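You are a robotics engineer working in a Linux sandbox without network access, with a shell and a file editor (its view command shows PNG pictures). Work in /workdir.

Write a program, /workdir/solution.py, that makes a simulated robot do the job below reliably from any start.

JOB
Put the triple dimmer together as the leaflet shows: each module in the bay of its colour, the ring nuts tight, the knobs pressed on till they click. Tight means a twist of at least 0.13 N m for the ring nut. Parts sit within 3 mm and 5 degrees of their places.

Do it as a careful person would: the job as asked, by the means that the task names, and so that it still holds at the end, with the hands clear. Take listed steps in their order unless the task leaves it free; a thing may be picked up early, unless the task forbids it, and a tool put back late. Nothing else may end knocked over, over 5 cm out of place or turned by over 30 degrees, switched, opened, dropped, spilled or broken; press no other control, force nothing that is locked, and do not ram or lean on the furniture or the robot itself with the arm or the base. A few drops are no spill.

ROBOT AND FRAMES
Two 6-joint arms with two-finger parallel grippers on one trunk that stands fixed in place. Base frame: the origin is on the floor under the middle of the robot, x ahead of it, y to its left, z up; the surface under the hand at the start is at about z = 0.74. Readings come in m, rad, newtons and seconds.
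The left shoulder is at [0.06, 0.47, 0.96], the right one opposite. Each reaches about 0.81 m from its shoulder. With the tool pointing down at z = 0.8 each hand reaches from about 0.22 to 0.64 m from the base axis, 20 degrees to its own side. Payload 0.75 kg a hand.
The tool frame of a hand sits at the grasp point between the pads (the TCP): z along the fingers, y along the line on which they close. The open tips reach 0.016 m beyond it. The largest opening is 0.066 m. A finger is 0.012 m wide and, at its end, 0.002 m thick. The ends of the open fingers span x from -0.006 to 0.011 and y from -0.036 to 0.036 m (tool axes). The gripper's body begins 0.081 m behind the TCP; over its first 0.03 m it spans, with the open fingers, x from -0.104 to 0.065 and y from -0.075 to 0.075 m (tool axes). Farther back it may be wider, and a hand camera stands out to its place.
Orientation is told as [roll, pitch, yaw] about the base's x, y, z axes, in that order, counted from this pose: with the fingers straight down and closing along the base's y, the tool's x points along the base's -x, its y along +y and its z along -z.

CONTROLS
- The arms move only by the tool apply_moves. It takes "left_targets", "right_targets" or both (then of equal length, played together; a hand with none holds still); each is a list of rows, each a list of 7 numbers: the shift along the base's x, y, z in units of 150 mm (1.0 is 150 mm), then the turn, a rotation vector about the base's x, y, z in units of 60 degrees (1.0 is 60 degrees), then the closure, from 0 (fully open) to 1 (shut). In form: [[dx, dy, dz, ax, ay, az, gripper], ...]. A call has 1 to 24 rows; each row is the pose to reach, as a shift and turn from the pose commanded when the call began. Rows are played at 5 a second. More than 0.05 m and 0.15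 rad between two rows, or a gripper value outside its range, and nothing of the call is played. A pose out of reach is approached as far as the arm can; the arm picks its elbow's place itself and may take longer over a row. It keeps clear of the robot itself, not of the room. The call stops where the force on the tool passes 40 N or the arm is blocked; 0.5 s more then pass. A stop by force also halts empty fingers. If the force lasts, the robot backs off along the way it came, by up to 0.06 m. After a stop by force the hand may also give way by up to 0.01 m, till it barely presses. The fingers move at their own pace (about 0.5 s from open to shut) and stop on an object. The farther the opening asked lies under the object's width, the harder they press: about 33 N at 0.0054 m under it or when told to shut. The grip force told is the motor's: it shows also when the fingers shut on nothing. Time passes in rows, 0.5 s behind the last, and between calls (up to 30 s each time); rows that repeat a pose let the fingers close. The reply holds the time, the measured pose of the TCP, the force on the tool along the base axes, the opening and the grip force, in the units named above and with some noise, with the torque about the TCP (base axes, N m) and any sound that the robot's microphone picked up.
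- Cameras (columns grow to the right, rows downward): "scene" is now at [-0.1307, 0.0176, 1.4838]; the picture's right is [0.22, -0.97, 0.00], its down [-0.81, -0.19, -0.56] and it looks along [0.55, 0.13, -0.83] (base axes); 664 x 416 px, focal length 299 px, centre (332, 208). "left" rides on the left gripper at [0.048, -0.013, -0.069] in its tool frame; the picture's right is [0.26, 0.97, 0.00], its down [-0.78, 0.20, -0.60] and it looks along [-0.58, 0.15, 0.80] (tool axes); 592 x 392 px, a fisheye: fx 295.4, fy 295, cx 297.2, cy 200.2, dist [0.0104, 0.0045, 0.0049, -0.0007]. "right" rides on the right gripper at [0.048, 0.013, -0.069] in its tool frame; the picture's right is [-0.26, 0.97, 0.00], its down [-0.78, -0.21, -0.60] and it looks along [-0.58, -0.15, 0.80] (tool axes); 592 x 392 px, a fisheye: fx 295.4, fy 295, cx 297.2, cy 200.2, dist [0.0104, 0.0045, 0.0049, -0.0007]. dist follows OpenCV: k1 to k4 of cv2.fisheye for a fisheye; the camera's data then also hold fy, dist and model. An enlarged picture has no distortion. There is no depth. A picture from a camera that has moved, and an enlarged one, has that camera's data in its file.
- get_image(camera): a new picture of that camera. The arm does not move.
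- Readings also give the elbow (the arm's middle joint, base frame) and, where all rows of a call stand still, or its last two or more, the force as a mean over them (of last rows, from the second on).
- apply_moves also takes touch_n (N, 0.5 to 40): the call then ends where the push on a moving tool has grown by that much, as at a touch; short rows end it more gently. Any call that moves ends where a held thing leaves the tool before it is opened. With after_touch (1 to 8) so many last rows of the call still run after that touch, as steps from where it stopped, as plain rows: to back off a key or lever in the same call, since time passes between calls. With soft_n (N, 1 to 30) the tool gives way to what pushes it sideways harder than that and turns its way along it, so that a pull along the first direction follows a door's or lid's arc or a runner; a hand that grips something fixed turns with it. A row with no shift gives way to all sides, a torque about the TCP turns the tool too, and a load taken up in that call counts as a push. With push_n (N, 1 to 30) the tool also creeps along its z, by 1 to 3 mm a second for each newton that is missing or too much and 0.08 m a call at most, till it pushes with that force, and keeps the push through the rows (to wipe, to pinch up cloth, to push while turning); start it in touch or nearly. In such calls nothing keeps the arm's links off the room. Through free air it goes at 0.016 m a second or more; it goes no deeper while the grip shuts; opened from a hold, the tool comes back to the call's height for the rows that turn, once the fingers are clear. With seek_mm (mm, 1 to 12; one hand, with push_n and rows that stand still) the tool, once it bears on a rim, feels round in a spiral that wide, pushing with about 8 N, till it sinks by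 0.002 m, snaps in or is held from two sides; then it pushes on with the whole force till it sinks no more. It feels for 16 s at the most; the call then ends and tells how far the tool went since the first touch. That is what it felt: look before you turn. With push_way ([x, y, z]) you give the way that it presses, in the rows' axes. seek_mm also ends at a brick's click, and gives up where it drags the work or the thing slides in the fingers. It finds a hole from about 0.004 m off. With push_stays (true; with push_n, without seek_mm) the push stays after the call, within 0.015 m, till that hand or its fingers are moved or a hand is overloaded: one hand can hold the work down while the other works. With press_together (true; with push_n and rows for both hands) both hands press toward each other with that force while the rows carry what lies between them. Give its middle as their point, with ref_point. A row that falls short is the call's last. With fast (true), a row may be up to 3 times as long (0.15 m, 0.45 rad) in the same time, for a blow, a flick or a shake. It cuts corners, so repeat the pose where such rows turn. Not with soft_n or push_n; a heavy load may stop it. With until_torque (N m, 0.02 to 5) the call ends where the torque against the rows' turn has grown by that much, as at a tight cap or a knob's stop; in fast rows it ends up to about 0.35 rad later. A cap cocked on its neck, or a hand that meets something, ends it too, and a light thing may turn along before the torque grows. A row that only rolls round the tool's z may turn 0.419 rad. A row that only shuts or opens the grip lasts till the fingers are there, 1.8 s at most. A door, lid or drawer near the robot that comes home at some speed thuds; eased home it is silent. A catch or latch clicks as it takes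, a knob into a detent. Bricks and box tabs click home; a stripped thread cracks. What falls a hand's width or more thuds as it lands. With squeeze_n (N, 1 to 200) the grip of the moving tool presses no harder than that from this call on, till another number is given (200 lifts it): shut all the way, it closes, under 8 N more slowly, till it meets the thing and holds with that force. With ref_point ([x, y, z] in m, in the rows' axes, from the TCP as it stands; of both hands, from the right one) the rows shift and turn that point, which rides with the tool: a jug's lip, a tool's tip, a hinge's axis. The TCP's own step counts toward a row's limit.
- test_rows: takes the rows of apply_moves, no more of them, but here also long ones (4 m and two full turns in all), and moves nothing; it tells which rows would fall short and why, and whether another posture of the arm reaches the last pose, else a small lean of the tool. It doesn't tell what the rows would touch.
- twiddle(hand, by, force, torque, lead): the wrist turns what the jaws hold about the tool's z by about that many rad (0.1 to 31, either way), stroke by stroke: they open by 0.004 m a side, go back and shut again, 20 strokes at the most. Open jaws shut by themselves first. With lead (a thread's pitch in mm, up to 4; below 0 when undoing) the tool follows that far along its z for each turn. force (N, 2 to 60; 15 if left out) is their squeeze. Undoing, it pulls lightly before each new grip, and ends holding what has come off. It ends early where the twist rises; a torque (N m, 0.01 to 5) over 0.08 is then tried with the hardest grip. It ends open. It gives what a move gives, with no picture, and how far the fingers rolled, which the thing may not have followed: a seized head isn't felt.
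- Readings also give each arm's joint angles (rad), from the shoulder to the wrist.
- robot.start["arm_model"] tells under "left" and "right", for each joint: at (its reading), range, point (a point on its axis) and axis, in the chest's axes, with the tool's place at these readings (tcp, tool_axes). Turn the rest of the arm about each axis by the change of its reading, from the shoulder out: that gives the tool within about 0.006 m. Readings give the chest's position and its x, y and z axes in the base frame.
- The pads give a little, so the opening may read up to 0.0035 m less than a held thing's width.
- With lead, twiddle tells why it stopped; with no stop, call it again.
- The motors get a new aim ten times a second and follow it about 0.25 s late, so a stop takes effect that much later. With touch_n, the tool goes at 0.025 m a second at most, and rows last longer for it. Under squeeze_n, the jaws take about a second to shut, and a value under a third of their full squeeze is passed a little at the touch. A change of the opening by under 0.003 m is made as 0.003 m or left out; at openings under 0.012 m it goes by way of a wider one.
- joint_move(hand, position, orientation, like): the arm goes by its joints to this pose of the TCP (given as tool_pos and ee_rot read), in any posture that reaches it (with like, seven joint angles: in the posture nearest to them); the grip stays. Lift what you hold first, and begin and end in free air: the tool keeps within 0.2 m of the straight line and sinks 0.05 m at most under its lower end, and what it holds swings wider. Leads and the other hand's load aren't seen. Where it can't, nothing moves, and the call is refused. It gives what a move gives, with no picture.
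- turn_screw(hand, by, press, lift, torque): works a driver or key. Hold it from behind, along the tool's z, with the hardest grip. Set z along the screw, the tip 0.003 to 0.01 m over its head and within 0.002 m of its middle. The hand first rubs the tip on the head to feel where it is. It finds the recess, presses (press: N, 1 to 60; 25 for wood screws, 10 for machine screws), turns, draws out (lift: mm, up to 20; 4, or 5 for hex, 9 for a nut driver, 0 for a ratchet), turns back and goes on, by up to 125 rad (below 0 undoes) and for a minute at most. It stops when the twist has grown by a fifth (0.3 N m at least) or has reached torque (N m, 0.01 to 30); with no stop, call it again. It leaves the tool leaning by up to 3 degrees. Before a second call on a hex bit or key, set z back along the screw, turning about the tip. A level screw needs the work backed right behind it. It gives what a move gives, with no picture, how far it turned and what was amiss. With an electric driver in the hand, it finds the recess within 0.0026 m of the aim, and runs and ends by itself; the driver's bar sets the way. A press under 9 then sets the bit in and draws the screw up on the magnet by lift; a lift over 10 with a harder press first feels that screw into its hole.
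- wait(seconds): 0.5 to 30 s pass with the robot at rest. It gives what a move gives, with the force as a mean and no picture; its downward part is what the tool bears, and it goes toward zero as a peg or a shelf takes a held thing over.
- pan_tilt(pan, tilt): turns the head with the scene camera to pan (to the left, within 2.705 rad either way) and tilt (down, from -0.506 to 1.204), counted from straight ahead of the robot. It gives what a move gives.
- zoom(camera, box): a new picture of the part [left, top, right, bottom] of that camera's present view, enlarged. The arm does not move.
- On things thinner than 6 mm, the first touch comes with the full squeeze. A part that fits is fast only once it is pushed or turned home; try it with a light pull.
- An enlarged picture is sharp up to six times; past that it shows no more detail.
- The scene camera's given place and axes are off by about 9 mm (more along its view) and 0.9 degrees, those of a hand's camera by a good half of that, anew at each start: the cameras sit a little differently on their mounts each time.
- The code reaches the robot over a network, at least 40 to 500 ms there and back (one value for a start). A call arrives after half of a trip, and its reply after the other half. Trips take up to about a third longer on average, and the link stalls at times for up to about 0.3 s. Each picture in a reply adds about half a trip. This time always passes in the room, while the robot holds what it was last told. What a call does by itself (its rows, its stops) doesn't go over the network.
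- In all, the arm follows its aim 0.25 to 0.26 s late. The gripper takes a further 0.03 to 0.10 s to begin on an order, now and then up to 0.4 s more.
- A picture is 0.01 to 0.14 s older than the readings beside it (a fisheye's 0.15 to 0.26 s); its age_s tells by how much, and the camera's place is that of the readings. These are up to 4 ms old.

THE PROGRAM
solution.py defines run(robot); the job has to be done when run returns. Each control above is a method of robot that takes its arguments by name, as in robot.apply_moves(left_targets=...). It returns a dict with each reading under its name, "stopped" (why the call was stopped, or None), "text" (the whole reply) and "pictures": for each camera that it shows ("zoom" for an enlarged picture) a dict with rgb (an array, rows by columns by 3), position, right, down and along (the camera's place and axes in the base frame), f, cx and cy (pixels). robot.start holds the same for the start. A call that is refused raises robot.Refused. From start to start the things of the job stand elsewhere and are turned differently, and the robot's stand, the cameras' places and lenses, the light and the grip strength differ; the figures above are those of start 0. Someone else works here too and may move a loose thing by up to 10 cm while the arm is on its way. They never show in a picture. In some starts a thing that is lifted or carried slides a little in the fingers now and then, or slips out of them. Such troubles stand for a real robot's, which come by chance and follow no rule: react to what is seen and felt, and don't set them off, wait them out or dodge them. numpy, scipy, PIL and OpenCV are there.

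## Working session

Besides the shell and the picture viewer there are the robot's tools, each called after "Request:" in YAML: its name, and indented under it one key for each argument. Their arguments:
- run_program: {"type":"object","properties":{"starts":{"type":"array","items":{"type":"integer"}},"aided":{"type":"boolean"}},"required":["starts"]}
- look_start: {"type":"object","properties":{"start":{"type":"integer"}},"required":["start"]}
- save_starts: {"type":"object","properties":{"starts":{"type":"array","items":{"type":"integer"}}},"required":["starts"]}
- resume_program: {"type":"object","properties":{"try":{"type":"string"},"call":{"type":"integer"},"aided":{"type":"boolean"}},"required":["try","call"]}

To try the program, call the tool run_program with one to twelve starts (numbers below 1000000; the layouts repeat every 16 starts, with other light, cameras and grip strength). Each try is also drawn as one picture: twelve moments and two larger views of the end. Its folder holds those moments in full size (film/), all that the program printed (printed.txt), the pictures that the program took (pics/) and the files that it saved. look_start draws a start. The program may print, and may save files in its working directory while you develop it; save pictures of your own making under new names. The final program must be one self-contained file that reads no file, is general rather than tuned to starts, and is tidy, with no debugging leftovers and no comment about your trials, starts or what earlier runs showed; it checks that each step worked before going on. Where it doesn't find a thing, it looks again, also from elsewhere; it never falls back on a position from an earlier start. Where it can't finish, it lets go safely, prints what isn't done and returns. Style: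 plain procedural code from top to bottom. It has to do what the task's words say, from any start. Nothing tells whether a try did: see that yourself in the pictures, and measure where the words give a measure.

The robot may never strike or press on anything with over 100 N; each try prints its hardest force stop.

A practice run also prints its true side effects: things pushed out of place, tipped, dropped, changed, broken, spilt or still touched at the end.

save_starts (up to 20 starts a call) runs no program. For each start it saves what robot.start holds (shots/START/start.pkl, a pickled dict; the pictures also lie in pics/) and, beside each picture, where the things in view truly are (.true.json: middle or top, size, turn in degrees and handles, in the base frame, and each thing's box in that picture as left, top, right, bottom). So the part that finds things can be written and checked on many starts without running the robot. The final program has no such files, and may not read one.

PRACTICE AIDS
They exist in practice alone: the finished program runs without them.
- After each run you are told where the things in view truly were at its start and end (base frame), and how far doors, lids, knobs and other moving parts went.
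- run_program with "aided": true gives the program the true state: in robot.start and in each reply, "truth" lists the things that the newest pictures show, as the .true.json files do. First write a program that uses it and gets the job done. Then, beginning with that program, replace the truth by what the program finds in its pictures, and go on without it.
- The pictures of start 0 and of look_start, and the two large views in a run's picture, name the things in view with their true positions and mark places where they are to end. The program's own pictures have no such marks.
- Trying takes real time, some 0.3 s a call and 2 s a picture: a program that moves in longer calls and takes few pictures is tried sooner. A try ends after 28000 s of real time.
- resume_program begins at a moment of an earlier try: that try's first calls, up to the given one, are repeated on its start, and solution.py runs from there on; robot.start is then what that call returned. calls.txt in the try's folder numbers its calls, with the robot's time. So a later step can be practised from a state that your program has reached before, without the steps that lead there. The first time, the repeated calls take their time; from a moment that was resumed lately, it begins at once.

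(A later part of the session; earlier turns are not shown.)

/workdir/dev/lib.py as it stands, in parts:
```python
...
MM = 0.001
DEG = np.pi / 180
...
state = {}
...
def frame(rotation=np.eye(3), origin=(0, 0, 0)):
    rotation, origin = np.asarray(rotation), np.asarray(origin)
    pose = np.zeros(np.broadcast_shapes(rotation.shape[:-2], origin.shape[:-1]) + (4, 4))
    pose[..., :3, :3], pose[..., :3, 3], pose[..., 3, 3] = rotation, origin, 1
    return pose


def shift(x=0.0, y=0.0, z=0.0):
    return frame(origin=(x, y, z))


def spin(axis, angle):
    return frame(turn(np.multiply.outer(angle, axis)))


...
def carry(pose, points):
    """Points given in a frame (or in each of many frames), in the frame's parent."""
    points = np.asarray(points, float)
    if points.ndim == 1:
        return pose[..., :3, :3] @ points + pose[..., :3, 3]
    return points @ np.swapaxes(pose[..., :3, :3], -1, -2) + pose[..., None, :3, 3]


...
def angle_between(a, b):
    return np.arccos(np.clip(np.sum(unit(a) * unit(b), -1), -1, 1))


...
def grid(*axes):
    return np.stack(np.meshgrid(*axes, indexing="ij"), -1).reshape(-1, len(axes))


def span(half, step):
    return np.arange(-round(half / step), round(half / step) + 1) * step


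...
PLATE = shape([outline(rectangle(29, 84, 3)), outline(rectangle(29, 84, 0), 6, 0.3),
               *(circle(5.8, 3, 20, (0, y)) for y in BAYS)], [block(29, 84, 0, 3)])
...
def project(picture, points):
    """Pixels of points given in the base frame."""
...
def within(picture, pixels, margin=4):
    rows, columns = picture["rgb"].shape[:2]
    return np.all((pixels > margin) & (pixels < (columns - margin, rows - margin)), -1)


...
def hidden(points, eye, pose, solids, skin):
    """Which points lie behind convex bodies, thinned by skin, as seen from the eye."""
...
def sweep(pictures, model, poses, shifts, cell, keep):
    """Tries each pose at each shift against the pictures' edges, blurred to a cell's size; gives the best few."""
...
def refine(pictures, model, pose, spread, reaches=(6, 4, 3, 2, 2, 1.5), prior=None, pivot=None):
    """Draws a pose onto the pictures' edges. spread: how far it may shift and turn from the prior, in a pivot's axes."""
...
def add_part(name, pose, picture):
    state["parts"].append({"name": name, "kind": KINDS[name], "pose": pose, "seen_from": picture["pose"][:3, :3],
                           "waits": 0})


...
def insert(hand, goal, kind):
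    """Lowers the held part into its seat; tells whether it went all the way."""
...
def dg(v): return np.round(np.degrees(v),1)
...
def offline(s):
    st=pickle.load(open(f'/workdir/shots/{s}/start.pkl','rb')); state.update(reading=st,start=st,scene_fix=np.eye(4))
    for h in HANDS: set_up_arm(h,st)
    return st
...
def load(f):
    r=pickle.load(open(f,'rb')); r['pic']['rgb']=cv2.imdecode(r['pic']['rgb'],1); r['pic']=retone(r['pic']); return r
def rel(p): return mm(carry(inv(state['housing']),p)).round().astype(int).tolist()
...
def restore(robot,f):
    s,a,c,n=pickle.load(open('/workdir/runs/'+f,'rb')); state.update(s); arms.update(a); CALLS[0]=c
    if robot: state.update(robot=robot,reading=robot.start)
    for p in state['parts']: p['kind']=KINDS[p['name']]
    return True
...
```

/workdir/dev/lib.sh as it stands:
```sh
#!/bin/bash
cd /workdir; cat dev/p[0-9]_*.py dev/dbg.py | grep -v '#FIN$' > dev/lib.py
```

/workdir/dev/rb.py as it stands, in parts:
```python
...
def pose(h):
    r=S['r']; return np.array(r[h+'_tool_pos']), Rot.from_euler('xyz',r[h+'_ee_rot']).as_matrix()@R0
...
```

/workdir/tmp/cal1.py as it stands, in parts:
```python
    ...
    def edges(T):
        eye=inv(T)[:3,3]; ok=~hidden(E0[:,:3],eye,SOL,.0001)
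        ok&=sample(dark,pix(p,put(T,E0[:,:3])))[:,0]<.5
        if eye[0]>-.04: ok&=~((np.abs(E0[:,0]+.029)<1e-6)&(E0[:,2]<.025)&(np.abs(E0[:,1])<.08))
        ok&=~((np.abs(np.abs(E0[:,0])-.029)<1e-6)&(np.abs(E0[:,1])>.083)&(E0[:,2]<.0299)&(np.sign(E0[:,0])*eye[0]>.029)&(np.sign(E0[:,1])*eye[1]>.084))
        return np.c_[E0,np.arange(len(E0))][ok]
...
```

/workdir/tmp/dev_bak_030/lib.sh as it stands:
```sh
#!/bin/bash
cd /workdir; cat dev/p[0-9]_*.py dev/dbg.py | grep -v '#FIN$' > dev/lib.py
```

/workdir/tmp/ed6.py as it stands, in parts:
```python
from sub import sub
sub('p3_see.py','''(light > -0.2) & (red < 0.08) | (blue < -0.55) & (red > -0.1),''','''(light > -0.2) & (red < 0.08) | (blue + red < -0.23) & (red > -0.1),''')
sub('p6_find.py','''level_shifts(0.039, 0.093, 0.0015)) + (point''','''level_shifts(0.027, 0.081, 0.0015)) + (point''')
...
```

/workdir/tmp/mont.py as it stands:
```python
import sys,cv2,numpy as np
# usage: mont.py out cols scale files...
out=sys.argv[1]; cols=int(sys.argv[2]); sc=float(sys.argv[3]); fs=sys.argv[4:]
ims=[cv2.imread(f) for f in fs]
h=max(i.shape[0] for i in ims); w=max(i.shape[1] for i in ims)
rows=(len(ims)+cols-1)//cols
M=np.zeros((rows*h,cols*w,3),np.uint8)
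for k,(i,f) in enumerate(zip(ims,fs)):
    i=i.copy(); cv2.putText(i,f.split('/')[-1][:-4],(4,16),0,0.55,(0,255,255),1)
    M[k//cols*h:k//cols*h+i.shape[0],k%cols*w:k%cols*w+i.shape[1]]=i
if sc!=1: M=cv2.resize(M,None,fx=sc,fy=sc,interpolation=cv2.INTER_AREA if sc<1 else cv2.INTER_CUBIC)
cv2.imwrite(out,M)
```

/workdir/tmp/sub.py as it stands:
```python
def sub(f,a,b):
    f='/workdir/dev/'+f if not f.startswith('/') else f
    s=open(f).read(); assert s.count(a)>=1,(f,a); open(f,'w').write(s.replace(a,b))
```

View /workdir/tmp/m.png

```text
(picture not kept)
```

```bash
cd /workdir && cat dev/p3*.py
```

```text
# ---------------------------------------------------------------- pictures

# From red, green and blue to brightness and two colour balances, which shadows change less.
TONES = np.float32([[0.3, 1.5, 0], [0.5, -1.5, 1.5], [0.2, 0, -1.5]])


def project(picture, points):
    """Pixels of points given in the base frame."""
    x, y, z = np.moveaxis(carry(inv(picture["pose"]), points), -1, 0)
    if picture.get("model") == "fisheye":
        radius = np.hypot(x, y) + 1e-9
        angle = np.arctan2(radius, z)
        scale = angle * np.polyval([*picture["dist"][::-1], 1], angle**2) / radius
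    else:
        scale = 1 / np.maximum(z, 1e-4)
    return np.stack([picture["cx"] + picture["f"] * x * scale,
                     picture["cy"] + picture.get("fy", picture["f"]) * y * scale], -1) - 0.5


def onto_level(picture, pixels, z):
    """Where the rays through pixels of an undistorted picture meet a level plane."""
    flat = (np.asarray(pixels) + 0.5 - (picture["cx"], picture["cy"])) / picture["f"]
    rays = np.concatenate([flat, np.ones_like(flat[..., :1])], -1) @ picture["pose"][:3, :3].T
    eye = picture["pose"][:3, 3]
    return eye + rays * (z - eye[2]) / np.minimum(rays[..., 2:], -1e-3)


def within(picture, pixels, margin=4):
    rows, columns = picture["rgb"].shape[:2]
    return np.all((pixels > margin) & (pixels < (columns - margin, rows - margin)), -1)


def sample(image, pixels):
    flat = np.resize(pixels.astype(np.float32), (pixels.size // 2048 + 1, 1024, 2))
    values = cv2.remap(image, flat, None, cv2.INTER_LINEAR, borderMode=cv2.BORDER_REPLICATE)
    return values.reshape(flat.size // 2, -1)[:pixels.size // 2].reshape(*pixels.shape[:-1], -1)


def locate_camera(picture):
    """Sets the picture's true camera pose, and the fingers that stand in its view."""
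    camera = picture["camera"]
    if camera == "scene":
        picture.update(pose=state["scene_fix"] @ camera_pose(picture), screens=[])
        return picture
    tool = true_pose(camera, picture["joints"])
    picture.update(tool=tool, pose=tool @ eye_mount(camera),
                   screens=[(tool @ shift(y=side * picture["opening"] / 2), [planes], -1.0 * MM)
                            for side, planes in FINGER_SOLIDS.items()])
    return picture


def develop(picture, camera):
    picture = dict(picture, camera=camera)
    picture["smooth"] = cv2.GaussianBlur(picture["rgb"].astype(np.float32), (0, 0), 0.7) + 16
    if camera in HANDS:
        picture["joints"] = backward(camera, camera_pose(picture) @ inv(arms[camera]["mount"]))
        picture["opening"] = opening(camera)
    return locate_camera(picture)


def take_picture(camera):
    return develop(command("get_image", camera=camera)["pictures"][camera], camera)


def take_close_up(camera, point, radius):
    """An enlarged picture of a ball about a point."""
    view = dict(state["start"]["pictures"][camera])
    view["pose"] = tool_now(camera) @ eye_mount(camera) if camera in HANDS else state["scene_pose"]
    size = np.array(view["rgb"].shape[1::-1])
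    half = np.clip(view["f"] * radius / norm(point - view["pose"][:3, 3]), 40, size[1] / 2 - 1)
    middle = np.clip(project(view, point), half, size - half)
    box = np.r_[middle - half, middle + half].round().astype(int).tolist()
    return develop(command("zoom", camera=camera, box=box)["pictures"]["zoom"], camera)


def colour_balance(picture):
    """For each pixel, the logarithms of red over green, of green, and of blue over green."""
    if "balance" not in picture:
        logs = np.log(cv2.GaussianBlur(picture["rgb"].astype(np.float32), (0, 0), 1.2) + 4)
        picture["balance"] = logs - logs[..., 1:2] * np.float32([1, 0, 1])
    return picture["balance"]


def white_of(picture, housing):
    pixels = project(picture, carry(housing, grid((-26, 26), span(80, 5), [29]) * MM))
    return np.median(sample(colour_balance(picture), pixels[within(picture, pixels)]), 0)


def colour_mask(picture, name):
    red, light, blue = np.moveaxis(colour_balance(picture) - state["white", picture["camera"]], -1, 0)
    if name == "nut":
        tint = np.hypot(red, blue)
        size = int(6 * MM * picture["f"] / (picture["pose"][2, 3] - TABLE_TOP)) * 2 + 1
        around = cv2.medianBlur((tint[::4, ::4] * 255).clip(0, 100).astype(np.uint8), size)
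        return tint < 0.65 * cv2.resize(around, tint.shape[::-1]) / 255 - 0.03
    return {"red": (red > 0.6) & (blue > -0.5), "green": (red < -0.25) & (blue < -0.1),
            "blue": (blue > 0.25) & (red < -0.15), "knob": (blue < -0.62) & (red > -0.1),
            "shield": (light < -0.35) & (np.abs(red + 0.02) < 0.08) & (np.abs(blue - 0.09) < 0.13),
            "face plate": (light > -0.2) & (red < 0.08) | (blue + red < -0.23) & (red > -0.1),
            "cloth": (red < 0.09) & (light < -0.4)}[name]


def colour_share(picture, name, points):
    """For each group of points, the share that the picture shows in the colour of a part."""
    return sample(colour_mask(picture, name).astype(np.float32), project(picture, points)).mean((-2, -1))


def bay_colours(picture):
    """The bay of each colour, from the patches on the housing's floor and front."""
    spots = np.vstack([grid(span(14, 4), span(8, 4), [3]), grid([-29], span(8, 4), (14, 17, 20))])
    points = carry(state["housing"], (spots + np.outer(BAYS, Y)[:, None]) * MM)
    votes = {name: colour_share(picture, name, points) for name in COLOURS}
    order = max(itertools.permutations(COLOURS), key=lambda names: sum(votes[it][k] for k, it in enumerate(names)))
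    return dict(zip(order, BAYS))


# ---------------------------------------------------------------- fitting shapes to pictures

def hidden(points, eye, pose, solids, skin):
    """Which points lie behind convex bodies, thinned by skin, as seen from the eye."""
    points, eye = carry(inv(pose), points), carry(inv(pose), eye)
    result = np.zeros(len(points), bool)
    for planes in solids:
        near = points @ planes[:, :3].T + planes[:, 3] + skin
        rate = eye @ planes[:, :3].T + planes[:, 3] + skin - near
        cut = -near / np.where(np.abs(rate) < 1e-12, 1e-12, rate)
        result |= np.where(rate < 0, cut, 0).max(1).clip(0) < np.where(rate >= 0, cut, 1).min(1).clip(None, 1)
    return result


def seen_edges(picture, model, pose):
    """The edge samples of a model, outlines of its cones included, that the picture can show."""
    eye = picture["pose"][:3, 3]
    local = carry(inv(pose), eye) / MM
    edges = [model["edges"]]
    for r0, z0, r1, z1, weight in model["cones"]:
        cosine = (r0 + (r1 - r0) * (local[2] - z0) / (z1 - z0)) / (norm(local[:2]) + 1e-9)
        for angle in heading(local) + np.array([-1, 1]) * np.arccos(cosine) if abs(cosine) < 1 else []:
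            out = np.array([np.cos(angle), np.sin(angle), 0])
            edges.append(line(r0 * out + z0 * Z, r1 * out + z1 * Z, 2, weight))
    edges = np.vstack(edges)
    points = carry(pose, edges[:, :3])
    shown = within(picture, project(picture, points))
    for screen in [(pose, model["solids"], 0.1 * MM), *picture["screens"]]:
        shown &= ~hidden(points, eye, *screen)
    return edges[shown]


def edge_pixels(picture, edges, pose):
    """Pixels of edge samples and the edges' normals in the picture."""
    pixels = project(picture, carry(pose, edges[:, :3]))
    along = unit(project(picture, carry(pose, edges[:, :3] + 1e-4 * edges[:, 3:6])) - pixels)
    return pixels, along[:, ::-1] * (-1, 1)


def edge_maps(picture, scale):
    """For eight directions, how strongly an edge of that direction shows about each pixel."""
    if ("maps", scale) not in picture:
        small = cv2.resize(picture["smooth"], None, fx=1 / scale, fy=1 / scale, interpolation=cv2.INTER_AREA)
        tones = np.log(small) @ TONES
        dx, dy = cv2.Sobel(tones, -1, 1, 0) / 4, cv2.Sobel(tones, -1, 0, 1) / 4
        steps = [norm(dx * np.cos(a) + dy * np.sin(a), axis=2) for a in np.arange(8) * np.pi / 8]
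        maps = [np.tanh(np.maximum(steps[k] - steps[k - 4] - 0.02, 0) / 0.15) for k in range(8)]
        picture["maps", scale] = np.array([cv2.GaussianBlur(cv2.dilate(m, np.ones((2, 2)), anchor=(0, 0)), (0, 0), 0.7)
                                           for m in maps], np.float32)
    return picture["maps", scale]


def sweep(pictures, model, poses, shifts, cell, keep):
    """Tries each pose at each shift against the pictures' edges, blurred to a cell's size; gives the best few."""
    scales = [max(1, round(cell * it["f"] / norm(poses[0][:3, 3] - it["pose"][:3, 3]))) for it in pictures]
    found = []
    for pose in poses:
        scores, total = np.zeros(len(shifts)), 4
        for picture, scale in zip(pictures, scales):
            maps, edges = edge_maps(picture, scale), seen_edges(picture, model, pose)
            edges = edges[np.linspace(0, len(edges) - 1, min(len(edges), 80)).astype(int)]
            bins = np.round(heading(edge_pixels(picture, edges, pose)[1]) / (np.pi / 8)).astype(int) % 8
            pixels = project(picture, carry(pose, edges[:, :3]) + shifts[:, None])
            cells = np.clip((pixels + 0.5) / scale - 0.5, 0, np.array(maps.shape[:0:-1]) - 1).astype(int)
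            scores += maps[bins, cells[..., 1], cells[..., 0]] * within(picture, pixels) @ edges[:, 6]
            total += edges[:, 6].sum()
        found.append((scores.max() / total, shift(*shifts[scores.argmax()]) @ pose))
    return [pose for _, pose in sorted(found, key=lambda item: -item[0])[:keep]]


def find_edges(picture, pixels, normals, reach):
    """For each pixel, how far along its normal the likeliest edge lies, and how clear it is."""
    steps = np.arange(-reach - 1.5, reach + 1.6, 0.5)
    across, along = normals[:, None, None], normals[:, None, None, ::-1] * (1, -1)
    patch = pixels[:, None, None] + steps[:, None, None] * across + np.array([[-1.5], [0], [1.5]]) * along
    profile = sample(picture["smooth"], patch).mean(2)
    profile = profile / profile.mean(1, keepdims=True) @ TONES
    contrast = norm(profile[:, 4:] - profile[:, :-4], axis=2)
    before, middle, after, steps = contrast[:, :-2], contrast[:, 1:-1], contrast[:, 2:], steps[3:-3]
    merit = (middle >= after) * (middle > before) * np.tanh(middle / 0.2) * np.exp(-(steps / reach) ** 2)
    at = np.arange(len(pixels)), merit.argmax(1)
    fine = (before - after)[at] / np.minimum((before - 2 * middle + after)[at], -1e-9)
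    return steps[at[1]] + np.clip(fine / 4, -0.5, 0.5), np.tanh((middle[at] / 0.1) ** 2) * (merit[at] > 0)


def refine(pictures, model, pose, spread, reaches=(6, 4, 3, 2, 2, 1.5), prior=None, pivot=None):
    """Draws a pose onto the pictures' edges. spread: how far it may shift and turn from the prior, in a pivot's axes."""
    prior = pose if prior is None else prior
    into = np.eye(4) if pivot is None else inv(pivot) @ prior
    nudges = [twist(step) for step in np.eye(6) * 1e-5]
    levers = np.array([untwist(into @ nudge @ inv(into)) / spread for nudge in nudges]) / 1e-5
    stiffness = levers @ levers.T
    for reach in reaches:
        rows, misses, clear, weights = [], [], [], []
        for picture in pictures:
            edges = seen_edges(picture, model, pose)
            if len(edges) < 8:
                continue
            pixels, normals = edge_pixels(picture, edges, pose)
            offsets, clarity = find_edges(picture, pixels, normals, reach)
            moved = project(picture, carry(pose @ nudges, edges[:, :3])) - pixels
            rows.append((moved * normals).sum(2).T / 1e-5)
            misses.append(offsets), clear.append(clarity), weights.append(edges[:, 6])
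        if not rows:
            return {"pose": pose, "quality": 0.0, "merit": -np.inf}
        rows, misses, clear, weights = map(np.concatenate, (rows, misses, clear, weights))
        step, pull = np.zeros(6), stiffness @ untwist(inv(prior) @ pose)
        for _ in range(4):
            trust = clear * weights / (1 + ((misses - rows @ step) / (0.3 * reach)) ** 2)
            sureness = rows.T @ (rows * trust[:, None])
            step = np.linalg.solve(sureness + stiffness, rows.T @ (trust * misses) - pull)
        pose = pose @ twist(step)
    support = clear * weights * np.exp(-((misses - rows @ step) / 1.2) ** 2)
    return {"pose": pose, "quality": support.sum() / (weights.sum() + 4), "sureness": sureness,
            "merit": support.sum() - 0.4 * weights.sum()}


def best_fit(pictures, model, poses, spread, **options):
    fits = [refine(pictures, model, pose, spread, **options) for pose in poses]
    return max(fits, key=lambda fit: fit["quality"], default={"pose": None, "quality": 0.0})


def level_shifts(half_x, half_y, step):
    return grid(span(half_x, step), span(half_y, step), [0])


def view_shifts(picture, half, step):
    return level_shifts(half, half, step) @ picture["pose"][:3, :3].T
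```

```bash
cd /workdir && for s in 64 65 67 70 71; do echo "=== $s"; tac runs/030_start$s/log.txt | sed '/INJECT/q' | tac | grep -v "CK calls\|  down [0-9][0-9]\|TRUTH\|sits\|housing q" | sed 's/; knob.*//' | cut -c1-150 | head -17; done; echo; grep -l "left the tool" runs/02[0-9]*/log.txt runs/01*/log.txt 2>/dev/null | while read f; do echo $f; grep -B4 "left the tool" $f | grep "again\|grip\|STOP" | cut -c1-90; done; ls -d runs/02[2-9]* | wc -l
```

```text
=== 64
  613 INJECT drop face plate 0.9 [11, -24, 76]
  620   LOST face plate 0.0
  623 SETBACK
  629    #87 face plate 0.53 q 0.69 
  629    #88 face plate 0.90 q 0.52 
  629    #89 face plate 0.43 q 0.39 
  629    #90 face plate 0.87 q 0.48 
  629 parts #91 knob [194, 251, 1] 91
  629    #96 face plate 0.53 q 0.70 
  629    #97 face plate 0.90 q 0.49 
  629    #98 face plate 0.43 q 0.38 
  629    #99 face plate 0.17 q 0.43 
  629 parts #100 knob [66, 193, 13] 0
  672 parts #104 knob [66, 193, 13] 0
  676 parts #105 knob [66, 193, 13] 0
  690 parts #106 knob [66, 193, 13] 0
  704 parts #107 knob [66, 193, 13] 0
=== 65
  475 INJECT drop shield 0.5 [-15, -111, 76]
  482   LOST shield 0.0
  486 SETBACK
  493    #66 shield 1.00 q 0.84 
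  493    #67 face plate 1.00 q 0.95 
  493 parts #68 shield [-16, -114, 11] 6; face plate [67, -226, 8] 0
  522 inspect #72 shield right 2 q 0.81 merit 144 rival -99 at [ -10.9 -115.2    3.9] moved [ 5.6 -1.2 -7.1] tilt 6.6
  522 PLAN shield NONE
  538 inspect #74 shield right 2 q 0.81 merit 156 rival -99 at [ -11.  -115.     4.4] moved [-0.1  0.2  0.5] tilt 6.9
  538 PLAN shield NONE
  555 inspect #76 shield right 2 q 0.82 merit 167 rival -37 at [ -11.1 -115.     4.7] moved [-0.1 -0.1  0.4] tilt 7.0
  555 PLAN shield NONE
  571 inspect #78 shield right 2 q 0.84 merit 175 rival -99 at [ -11.1 -115.1    4.5] moved [-0.1 -0.1 -0.3] tilt 6.9
  571 PLAN shield NONE
  587 inspect #80 shield right 2 q 0.83 merit 172 rival -99 at [ -11.  -115.     4.5] moved [0.2 0.1 0.1] tilt 7.0
  587 PLAN shield NONE
  603 inspect #82 shield right 2 q 0.83 merit 169 rival -99 at [ -11.1 -114.9    4.5] moved [-0.1  0.1 -0. ] tilt 7.0
=== 67
  279 INJECT drop blue 0.93 [-7, 52, 53]
  287   LOST blue 0.0
  290 SETBACK
  297    #40 shield 1.00 q 0.94 
  297    #41 face plate 1.00 q 0.92 
  297 parts #43 shield [-33, -226, 7] 0; face plate [66, -226, 9] 0; green [82, 350, -1] 89
  323 inspect #47 green left 2 q 0.60 merit 49 rival -3 at [ 81.4 348.8   1.3] moved [-0.6 -1.   2. ] tilt 90.4
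  323 PLAN green left STAGED w44 lean 5>5 cost 3.9 to [11, 287, 13] tilt 90
  338    #49 again green q 0.60 [ 0.2  0.1 -0. ] [0.1 1.1 0. ]
  342     down 8 [ 1.6 -0.3  1.6] 
  344     down -0.0 [-0.1  0.3  1. ] 
  347   grip 43.2 16.2
  348    #50 again green q 0.69 [-0.2  0.4 -0.4] [ 2.2  0.4 -0. ]
  362    #51 again green q 0.73 [-1.5 -1.6 -0.3] [ 0.7 -0.9  0.1]
  366     down 8 [-0.1  0.1 -0.8] 
  367     down -0.5 [-0.7  0.4 -0.1] 
  385 inspect #52 green left 2 q 0.47 merit 23 rival 19 at [ -0.6 280.5  12.8] moved [0.1 0.  0.4] tilt 88.9
=== 70
  685 INJECT drop shield 1.0 [-4, 0, 68]
  692   LOST shield 0.0
  695 SETBACK
  704    #80 shield 1.00 q 0.97 
  704    #81 face plate 1.00 q 0.95 
  704 parts #82 shield [-70, 0, 5] 5; face plate [68, -226, 8] 0
  726 inspect #86 shield left 2 q 0.88 merit 157 rival -99 at [-68.5  -0.1   3.4] moved [ 1.7  0.2 -1.9] tilt 5.4
  726 PLAN shield NONE
  743 inspect #88 shield left 2 q 0.89 merit 161 rival -99 at [-68.5   0.1   3.9] moved [0.  0.2 0.4] tilt 5.7
  743 PLAN shield NONE
  760 inspect #90 shield left 2 q 0.85 merit 149 rival -99 at [-68.4  -0.    3.7] moved [ 0.  -0.1 -0.1] tilt 5.7
  760 PLAN shield NONE
  776 inspect #92 shield left 2 q 0.86 merit 151 rival -99 at [-68.6  -0.3   3. ] moved [-0.2 -0.3 -0.7] tilt 5.4
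  776 PLAN shield left final w58 lean 30>30 cost 4.9 to [0, 0, 29] tilt 0
  796    #94 again shield q 0.90 [-0.1  0.7  0.7] [0.1 0.  0. ]
  800     down 8 [ 0.6 -0.4  3.2] 
  802     down -1.0 [ 2.1 -1.6 11.9] 
=== 71
  473 INJECT drop face plate 0.8 [23, -43, 77]
  480   LOST face plate 0.0
  483 SETBACK
  489    #71 face plate 0.90 q 0.53 
  489    #72 face plate 0.17 q 0.21 
  489    #73 face plate 0.10 q 0.33 
  489 parts #74 knob [129, 120, 13] 0
  489    #79 face plate 0.85 q 0.45 
  489    #80 face plate 0.17 q 0.22 
  489    #81 face plate 0.10 q 0.32 
  489 parts #82 knob [129, 120, 13] 1
  527 parts #86 knob [129, 120, 13] 1
  531 parts #87 knob [129, 120, 13] 1
  545 parts #88 knob [129, 120, 13] 1
  558 parts #89 knob [129, 120, 13] 1
  576 parts #90 knob [129, 120, 13] 1
  593 parts #91 knob [129, 120, 13] 1

runs/026_start39/log.txt
  398   grip 58.0 23.3
  400    #61 again face plate q 0.84 [ 0.1  0.8 -0.3] [ 0.1 -0.2 -0.1]
  402 STOP apply_moves stopped in row 5 (right hand): the held thing left the tool; the co
  456    #71 again face plate q 0.83 [ 0.4  0.6 -0.1] [ 0.2 -0.2 -0. ]
  462    #72 again face plate q 0.83 [-0.  -0.5 -0.2] [ 0.1  0.2 -0.1]
  466 STOP apply_moves stopped in row 3 (right hand): the held thing left the tool; the co
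runs/029_start53/log.txt
 1864   grip 28.1 27.1
 1865    #125 again knob q 0.84 [-0.3  0.2 -0.1] [ 0.1 -0.1 -0.1]
 1867 STOP apply_moves stopped in row 4 (right hand): the held thing left the tool; the co
36
```

```bash
cd /workdir && python3 tmp/mont.py tmp/m.png 3 0.8 runs/030_start64/n/{087,088}.jpg runs/030_start65/n/{066,072}.jpg runs/030_start70/n/{080,086}.jpg runs/030_start71/n/{070,071}.jpg runs/030_start67/n/039.jpg; grep -n "on housing\|blue" runs/030_start67/log.txt | grep -v TRUTH | cut -c1-140 | head -20
```

```text
1:    9 bays {'green': np.int64(-50), 'red': np.int64(0), 'blue': np.int64(50)}
7:    9 parts #4 shield [-33, -226, 7] 0; face plate [66, -226, 9] 0; red [32, 117, 12] 0; green [82, 350, -1] 89; blue [-122, 123, 11] 0; k
34:  253 inspect #35 blue left 2 q 0.64 merit 85 rival 25 at [-121.9  123.    11.7] moved [-0.2 -0.4  0.7] tilt 0.2
35:  253   sits blue [-121.9   73.    -3. ] 0.0 49.2
36:  253 PLAN blue left final w10 lean 5>5 cost 1.1 to [0, 50, 3] tilt 0
37:  263    #37 again blue q 0.72 [ 0.3  0.4 -1. ] [ 0.5 -0.3 -0.1]
42:  273    #38 again blue q 0.64 [0.4 0.9 0.6] [ 0.1  0.  -0.2]
43:  279 INJECT drop blue 0.93 [-7, 52, 53]
44:  287   LOST blue 0.0
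49:  297    #42 blue on housing q 0.57 
109:  508    #70 blue on housing q 0.58 
131:  686    #93 blue on housing q 0.58 
153:  865    #116 blue on housing q 0.58 
175: 1042    #139 blue on housing q 0.57 
197: 1221    #162 blue on housing q 0.58 
219: 1400    #185 blue on housing q 0.58 
241: 1580    #208 blue on housing q 0.58 
263: 1760    #231 blue on housing q 0.58 
285: 1940    #254 blue on housing q 0.58 
307: 2121    #277 blue on housing q 0.58 
```

View /workdir/tmp/m.png

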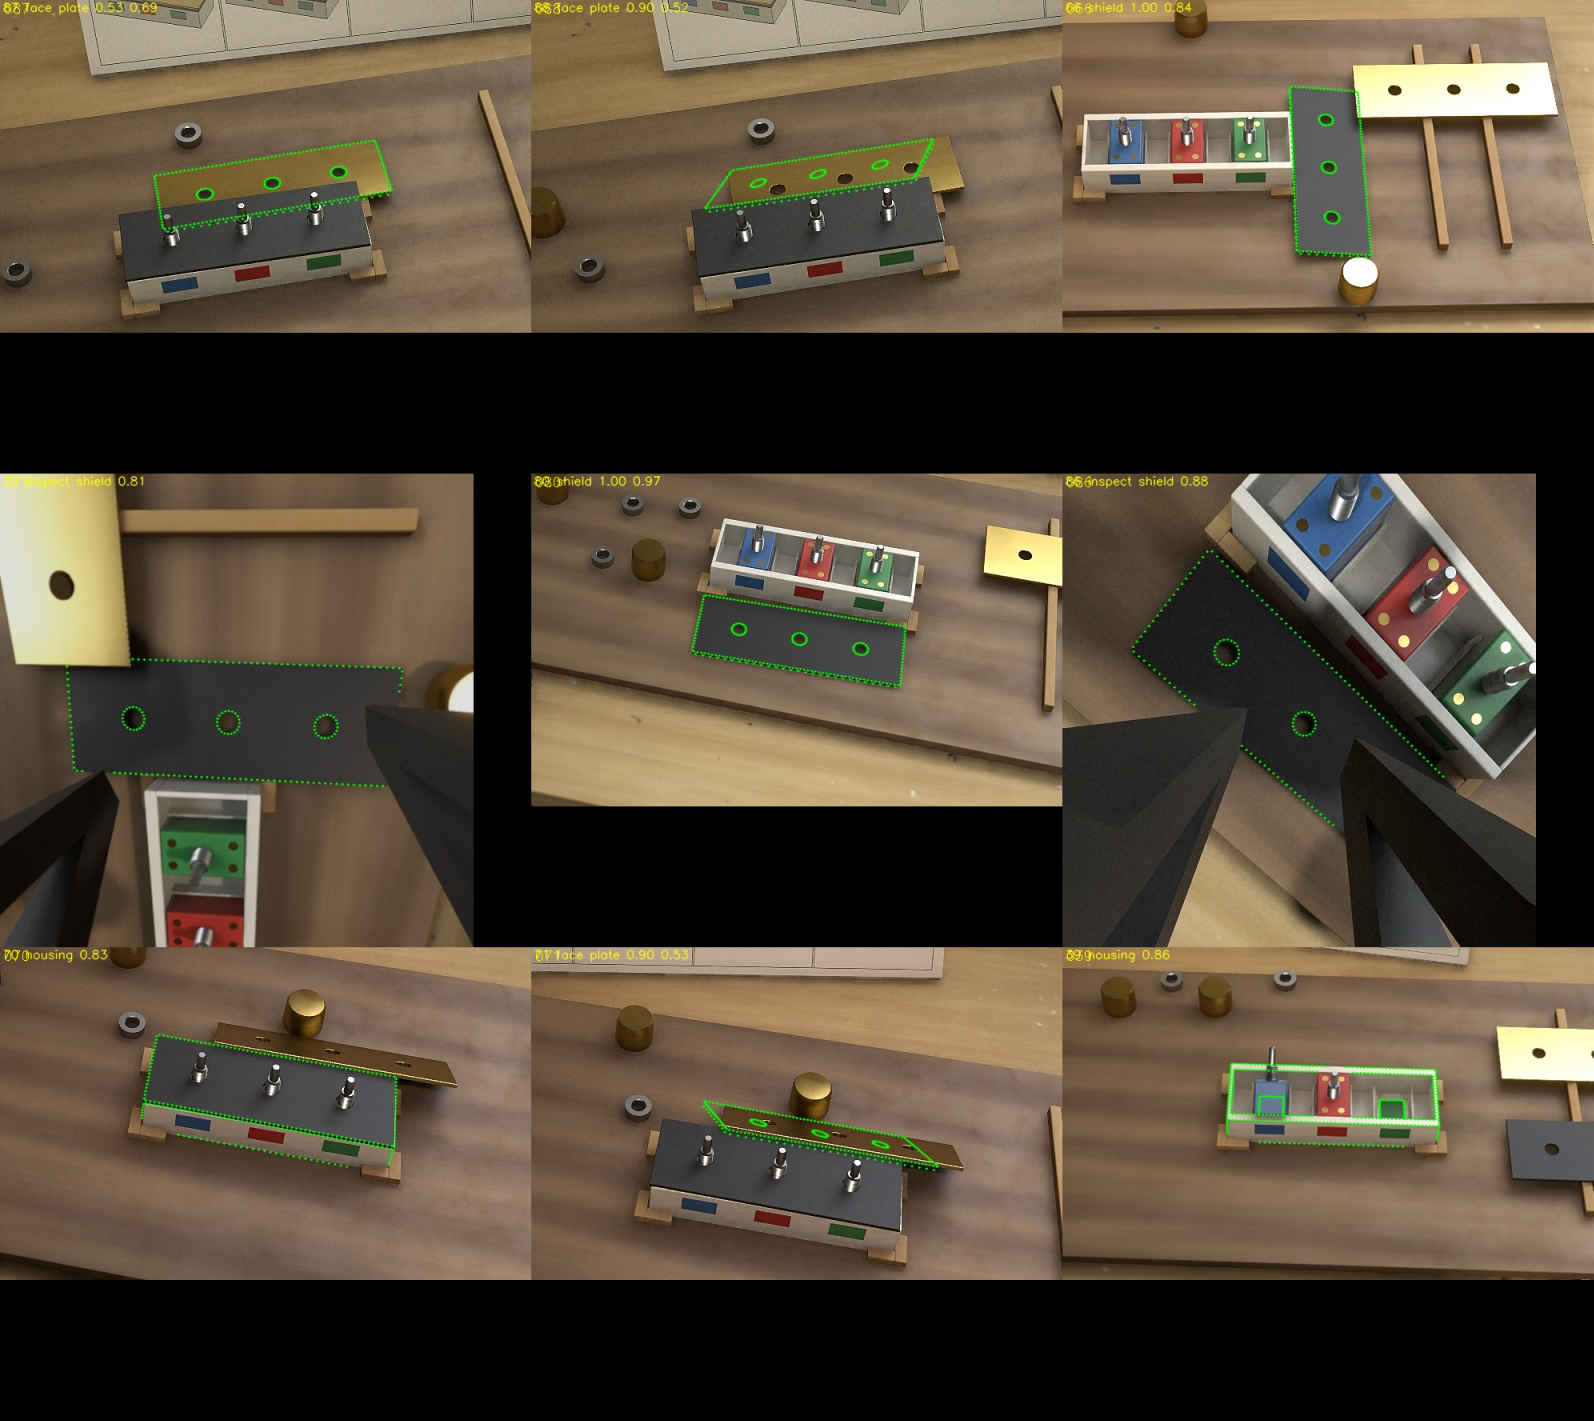

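```bash
cd /workdir && cat tmp/replay.py; for s in 64 65 68 70 71 72; do echo "== $s"; grep "INJECT\|SETBACK\|CK calls\|shield [01]\.\|plate [01]\.\|inspect.*\(shield\|plate\)" runs/030_start$s/log.txt | sed -n '/INJECT drop [sf]/,$p' | cut -c1-130 | head -16; done; ls runs/030_start64/pics | sed -n 60,66p
```

```text
import sys; sys.path.insert(0,'/workdir/dev')
import lib
from lib import *
import glob,json
def loadpic(f):
    p=json.load(open(f)); g=[x for x in glob.glob(f[:-5]+'.*') if x.endswith(('png','jpg'))][0]; p['rgb']=cv2.imread(g)[:,:,::-1].copy(); return p
def setup(d,ck,lo,hi):
    offline(0); restore(None,d+'/ck/%d.pkl'%ck); state.setdefault('ghosts',[])
    fs=[f for f in sorted(glob.glob('/workdir/runs/'+d+'/pics/*.json')) if '.true' not in f and lo<=int(os.path.basename(f).split('_')[0])<=hi]
    P=[(f,loadpic(f)) for f in fs]
    lib.park=lambda h:None
    lib.take_picture=lambda cam:develop([p for f,p in P if 'scene' in f][0],'scene')
    def cu(cam,point,radius):
        Q=[develop(p,'scene') for f,p in P if 'zoom' in f]
        k=np.argmin([norm(project(q,point)-np.array(q['rgb'].shape[1::-1])/2)/q['f']+abs(np.log(q['f']*radius/norm(point-q['pose'][:3,3])/200))*.3 for q in Q]); return Q[k]
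    lib.take_close_up=cu
    ims=[]
    def note(tag,p,model=None,fit=None,prior=None,quiet=False,**kw):
        if fit: print('  ',tag,'q %.2f'%fit['quality'],rel(fit['pose'][:3,3]),dg(angle_between(fit['pose'][:3,2],Z)),'t %.1f'%time.process_time()); ims.append(label(draw(p,model,fit['pose']),tag))
    lib.note=note; lib.log=print
    return ims
if __name__=='__main__':
    ims=setup('026_start39',210,int(sys.argv[1]),int(sys.argv[2]))
    survey(['face plate'])
    close=lib.take_close_up('scene',state['housing'][:3,3],.11)
    for n in('nut','knob'): spot_on_housing(n,close)
    state['parts']=[p for p in state['parts'] if p['name']!='red']; spot_on_housing('red',close)
    tile(ims,3,w=500)
    import resource; print('rss',resource.getrusage(0).ru_maxrss/1e3)
== 64
  493 INJECT drop shield 0.15 [-19, -192, 78]
  503   LOST shield 0.0
  507 SETBACK
  512    #70 shield 1.00 q 0.97 
  512    #71 face plate 1.00 q 0.94 
  512 CK calls 239 cpu 80
  531 inspect #76 shield right 2 q 0.84 merit 190 rival -99 at [ -18.6 -192.3   11.6] moved [ 2.3 -0.3 -1.7] tilt 3.0
  574 CK calls 269 cpu 88
  584 inspect #82 face plate right 2 q 0.87 merit 210 rival -99 at [  66.  -224.9   10.3] moved [-1.5  1.5  2.7] tilt 0.1
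  613 INJECT drop face plate 0.9 [11, -24, 76]
  620   LOST face plate 0.0
  623 SETBACK
  629    #87 face plate 0.53 q 0.69 
  629    #88 face plate 0.90 q 0.52 
  629    #89 face plate 0.43 q 0.39 
  629    #90 face plate 0.87 q 0.48 
== 65
  475 INJECT drop shield 0.5 [-15, -111, 76]
  482   LOST shield 0.0
  486 SETBACK
  493    #66 shield 1.00 q 0.84 
  493    #67 face plate 1.00 q 0.95 
  493 CK calls 226 cpu 72
  522 inspect #72 shield right 2 q 0.81 merit 144 rival -99 at [ -10.9 -115.2    3.9] moved [ 5.6 -1.2 -7.1] tilt 6.6
  522 CK calls 233 cpu 78
  538 inspect #74 shield right 2 q 0.81 merit 156 rival -99 at [ -11.  -115.     4.4] moved [-0.1  0.2  0.5] tilt 6.9
  538 CK calls 238 cpu 85
  555 inspect #76 shield right 2 q 0.82 merit 167 rival -37 at [ -11.1 -115.     4.7] moved [-0.1 -0.1  0.4] tilt 7.0
  555 CK calls 243 cpu 91
  571 inspect #78 shield right 2 q 0.84 merit 175 rival -99 at [ -11.1 -115.1    4.5] moved [-0.1 -0.1 -0.3] tilt 6.9
  571 CK calls 248 cpu 97
  587 inspect #80 shield right 2 q 0.83 merit 172 rival -99 at [ -11.  -115.     4.5] moved [0.2 0.1 0.1] tilt 7.0
  587 CK calls 253 cpu 104
== 68
  387 INJECT drop shield 0.92 [1, -17, 78]
  394   LOST shield 0.0
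  398 SETBACK
  403    #54 shield 1.00 q 0.92 
  403    #55 face plate 1.00 q 0.94 
  403 CK calls 183 cpu 55
  430 inspect #60 shield right 2 q 0.85 merit 194 rival -99 at [  0.4 -17.1  57.9] moved [-3.6  0.3  4.4] tilt 0.4
  477 CK calls 214 cpu 64
  487 inspect #66 face plate right 2 q 0.85 merit 197 rival -99 at [  65.  -224.9   10.5] moved [-1.4  1.2  1.9] tilt 0.7
  518 INJECT drop face plate 0.5 [48, -111, 78]
  526   LOST face plate 0.0
  529 SETBACK
  534    #71 face plate 0.80 q 0.54 
  534    #72 face plate 0.70 q 0.53 
  534    #73 face plate 0.63 q 0.37 
  534    #74 face plate 0.08 q 0.34 
== 70
  685 INJECT drop shield 1.0 [-4, 0, 68]
  692   LOST shield 0.0
  695 SETBACK
  704    #80 shield 1.00 q 0.97 
  704    #81 face plate 1.00 q 0.95 
  704 CK calls 312 cpu 78
  726 inspect #86 shield left 2 q 0.88 merit 157 rival -99 at [-68.5  -0.1   3.4] moved [ 1.7  0.2 -1.9] tilt 5.4
  726 CK calls 319 cpu 85
  743 inspect #88 shield left 2 q 0.89 merit 161 rival -99 at [-68.5   0.1   3.9] moved [0.  0.2 0.4] tilt 5.7
  743 CK calls 324 cpu 91
  760 inspect #90 shield left 2 q 0.85 merit 149 rival -99 at [-68.4  -0.    3.7] moved [ 0.  -0.1 -0.1] tilt 5.7
  760 CK calls 329 cpu 97
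  776 inspect #92 shield left 2 q 0.86 merit 151 rival -99 at [-68.6  -0.3   3. ] moved [-0.2 -0.3 -0.7] tilt 5.4
  811 SETBACK
  818    #96 shield 1.00 q 0.95 
  818    #97 face plate 1.00 q 0.96 
== 71
  351 INJECT drop shield 0.0 [-35, -225, 38]
  362   LOST shield 0.0
  365 SETBACK
  371    #54 shield 1.00 q 0.96 
  371    #55 face plate 1.00 q 0.96 
  371 CK calls 185 cpu 58
  386 inspect #60 shield right 2 q 0.83 merit 181 rival 33 at [ -35.  -224.6    9.6] moved [-1.3  1.5  2. ] tilt 0.9
  433 CK calls 214 cpu 67
  443 inspect #66 face plate right 2 q 0.87 merit 211 rival -99 at [  65.1 -225.1   10.3] moved [-1.7  1.2  2.2] tilt 0.5
  473 INJECT drop face plate 0.8 [23, -43, 77]
  480   LOST face plate 0.0
  483 SETBACK
  489    #71 face plate 0.90 q 0.53 
  489    #72 face plate 0.17 q 0.21 
  489    #73 face plate 0.10 q 0.33 
  489 CK calls 247 cpu 89
== 72
  548 INJECT drop shield 0.65 [6, -80, 75]
  555   LOST shield 0.0
  558 SETBACK
  565    #66 shield 1.00 q 0.83 
  565    #67 face plate 1.00 q 0.90 
  565 CK calls 248 cpu 66
  589 inspect #72 shield right 2 q 0.40 merit 2 rival -44 at [   6.6 -114.8   28.4] moved [-20.3   4.8  19.1] tilt 14.9
  617   LOST shield 0.0
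  620 SETBACK
  627    #76 shield 1.00 q 0.85 
  627    #77 face plate 1.00 q 0.93 
  627 CK calls 277 cpu 81
  650 inspect #82 shield right 2 q 0.35 merit -20 rival -61 at [   3.1 -111.4   29.9] moved [-19.    4.3  19.3] tilt 17.8
  650 SETBACK
  665    #85 shield 1.00 q 0.84 
  665    #86 face plate 1.00 q 0.93 
067_zoom.png
073_zoom.json
073_zoom.png
075_zoom.json
075_zoom.png
078_zoom.json
078_zoom.png
```

```bash
cd /workdir && python3 - <<'E'
import sys; sys.path.insert(0,'/workdir/tmp')
from sub import sub
sub('p3_see.py','''def seen_edges(picture, model, pose):''','''def in_view(picture, points, more=()):
    """Which points lie within a picture and behind neither its screens nor some more."""
    shown = within(picture, project(picture, points))
    for screen in [*more, *picture["screens"]]:
        shown[shown] = ~hidden(points[shown], picture["pose"][:3, 3], *screen)
    return shown


def seen_edges(picture, model, pose):''')
sub('p3_see.py','''    eye = picture["pose"][:3, 3]
    local = carry(inv(pose), eye) / MM
''','''    local = carry(inv(pose), picture["pose"][:3, 3]) / MM
''')
sub('p3_see.py','''    points = carry(pose, edges[:, :3])
    shown = within(picture, project(picture, points))
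    for screen in [(pose, model["solids"], 0.1 * MM), *picture["screens"]]:
        shown &= ~hidden(points, eye, *screen)
    return edges[shown]
''','''    return edges[in_view(picture, carry(pose, edges[:, :3]), [(pose, model["solids"], 0.1 * MM)])]
''')
E
dev/lib.sh; cat > tmp/pi1.py <<'E'
import sys; sys.path.insert(0,'/workdir/dev')
import lib
from lib import *
offline(0)
ims=[]
for d,ck,ns in (('030_start72',248,(72,73)),('030_start72',277,(82,83)),('030_start72',277,(91,92)),('030_start72',277,(111,112)),('030_start65',226,(72,73)),('030_start70',312,(86,87))):
    restore(None,d+'/ck/%d.pkl'%ck); part=[p for p in state['parts'] if p['name']=='shield'][0]
    R=[load('/workdir/runs/%s/n/%03d.pkl'%(d,n)) for n in ns]; P=[r['pic'] for r in R]; pose=R[0]['prior']
    step=2.24*MM
    for depth,turns,reach in ((.045,spin(Z,span(6*DEG,1.5*DEG)),.002),(.045,spin(Z,span(6*DEG,1.5*DEG)),.006),(.045,[spin(Z,a)@spin(X,b)@spin(Y,c) for a,b,c in grid(span(4,2),span(6,3),span(8,8))*DEG],.004)):
        t0=time.time()
        shifts=grid(span(0.004,step),span(0.004,step),span(depth,step))@part['seen_from'].T
        poses=[shift(*pose[:3,3])@frame(pose[:3,:3])@w for w in turns]
        r=reach*P[0]['f']/norm(pose[:3,3]-P[0]['pose'][:3,3]); reaches=np.maximum(r*np.array([1,.75,.5,.35,.25,0,0]),2)
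        fits=[refine(P,PLATE,g,[.004]*3+[.15]*3,reaches) for g in sweep(P,PLATE,poses,shifts,1.6*MM,6)]
        f=max(fits,key=lambda f:f['merit'])
        al=[refine(P,PLATE,f['pose']@shift(y=y),[.002]*3+[.05]*3) for y in(-.05,.05)]
        print(d,ns,len(turns),reach,'q %.2f m %.0f'%(f['quality'],f['merit']),rel(f['pose'][:3,3]),dg(angle_between(f['pose'][:3,2],Z)),'alias',['%.2f %.0f'%(a['quality'],a['merit']) for a in al],'%.1fs'%(time.time()-t0))
E
python3 tmp/pi1.py
```

```text
030_start72 (72, 73) 9 0.002 q 0.84 m 179 [7, -114, 31] 21.8 alias ['0.66 76', '0.67 87'] 0.9s
030_start72 (72, 73) 9 0.006 q 0.85 m 180 [7, -114, 31] 21.8 alias ['0.66 77', '0.67 87'] 0.8s
030_start72 (72, 73) 75 0.004 q 0.85 m 180 [7, -114, 31] 21.8 alias ['0.66 76', '0.68 88'] 1.8s
030_start72 (82, 83) 9 0.002 q 0.82 m 172 [2, -111, 32] 22.4 alias ['0.63 70', '0.63 75'] 0.5s
030_start72 (82, 83) 9 0.006 q 0.82 m 172 [2, -111, 32] 22.4 alias ['0.63 70', '0.63 75'] 0.6s
030_start72 (82, 83) 75 0.004 q 0.82 m 172 [2, -111, 32] 22.4 alias ['0.63 70', '0.63 75'] 1.7s
030_start72 (91, 92) 9 0.002 q 0.81 m 165 [2, -111, 32] 22.2 alias ['0.62 67', '0.63 72'] 0.5s
030_start72 (91, 92) 9 0.006 q 0.81 m 166 [2, -111, 32] 22.3 alias ['0.62 67', '0.63 71'] 0.6s
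030_start72 (91, 92) 75 0.004 q 0.81 m 165 [2, -111, 32] 22.3 alias ['0.62 67', '0.63 72'] 1.7s
030_start72 (111, 112) 9 0.002 q 0.67 m 91 [4, -157, 12] 22.3 alias ['0.58 40', '0.84 176'] 0.5s
030_start72 (111, 112) 9 0.006 q 0.67 m 91 [4, -157, 12] 22.3 alias ['0.58 40', '0.84 176'] 0.5s
030_start72 (111, 112) 75 0.004 q 0.67 m 91 [4, -157, 12] 22.3 alias ['0.58 40', '0.84 176'] 1.6s
030_start65 (72, 73) 9 0.002 q 0.81 m 145 [-11, -115, 2] 6.6 alias ['0.58 52', '0.68 86'] 0.5s
030_start65 (72, 73) 9 0.006 q 0.81 m 144 [-11, -115, 2] 6.7 alias ['0.58 52', '0.68 86'] 0.5s
030_start65 (72, 73) 75 0.004 q 0.81 m 145 [-11, -115, 2] 6.7 alias ['0.58 52', '0.68 87'] 1.5s
030_start70 (86, 87) 9 0.002 q 0.88 m 156 [-68, 0, 2] 5.4 alias ['0.66 62', '0.63 74'] 0.6s
030_start70 (86, 87) 9 0.006 q 0.88 m 157 [-68, 0, 2] 5.4 alias ['0.66 62', '0.63 74'] 0.5s
030_start70 (86, 87) 75 0.004 q 0.88 m 157 [-68, 0, 2] 5.4 alias ['0.66 62', '0.63 74'] 2.0s
```

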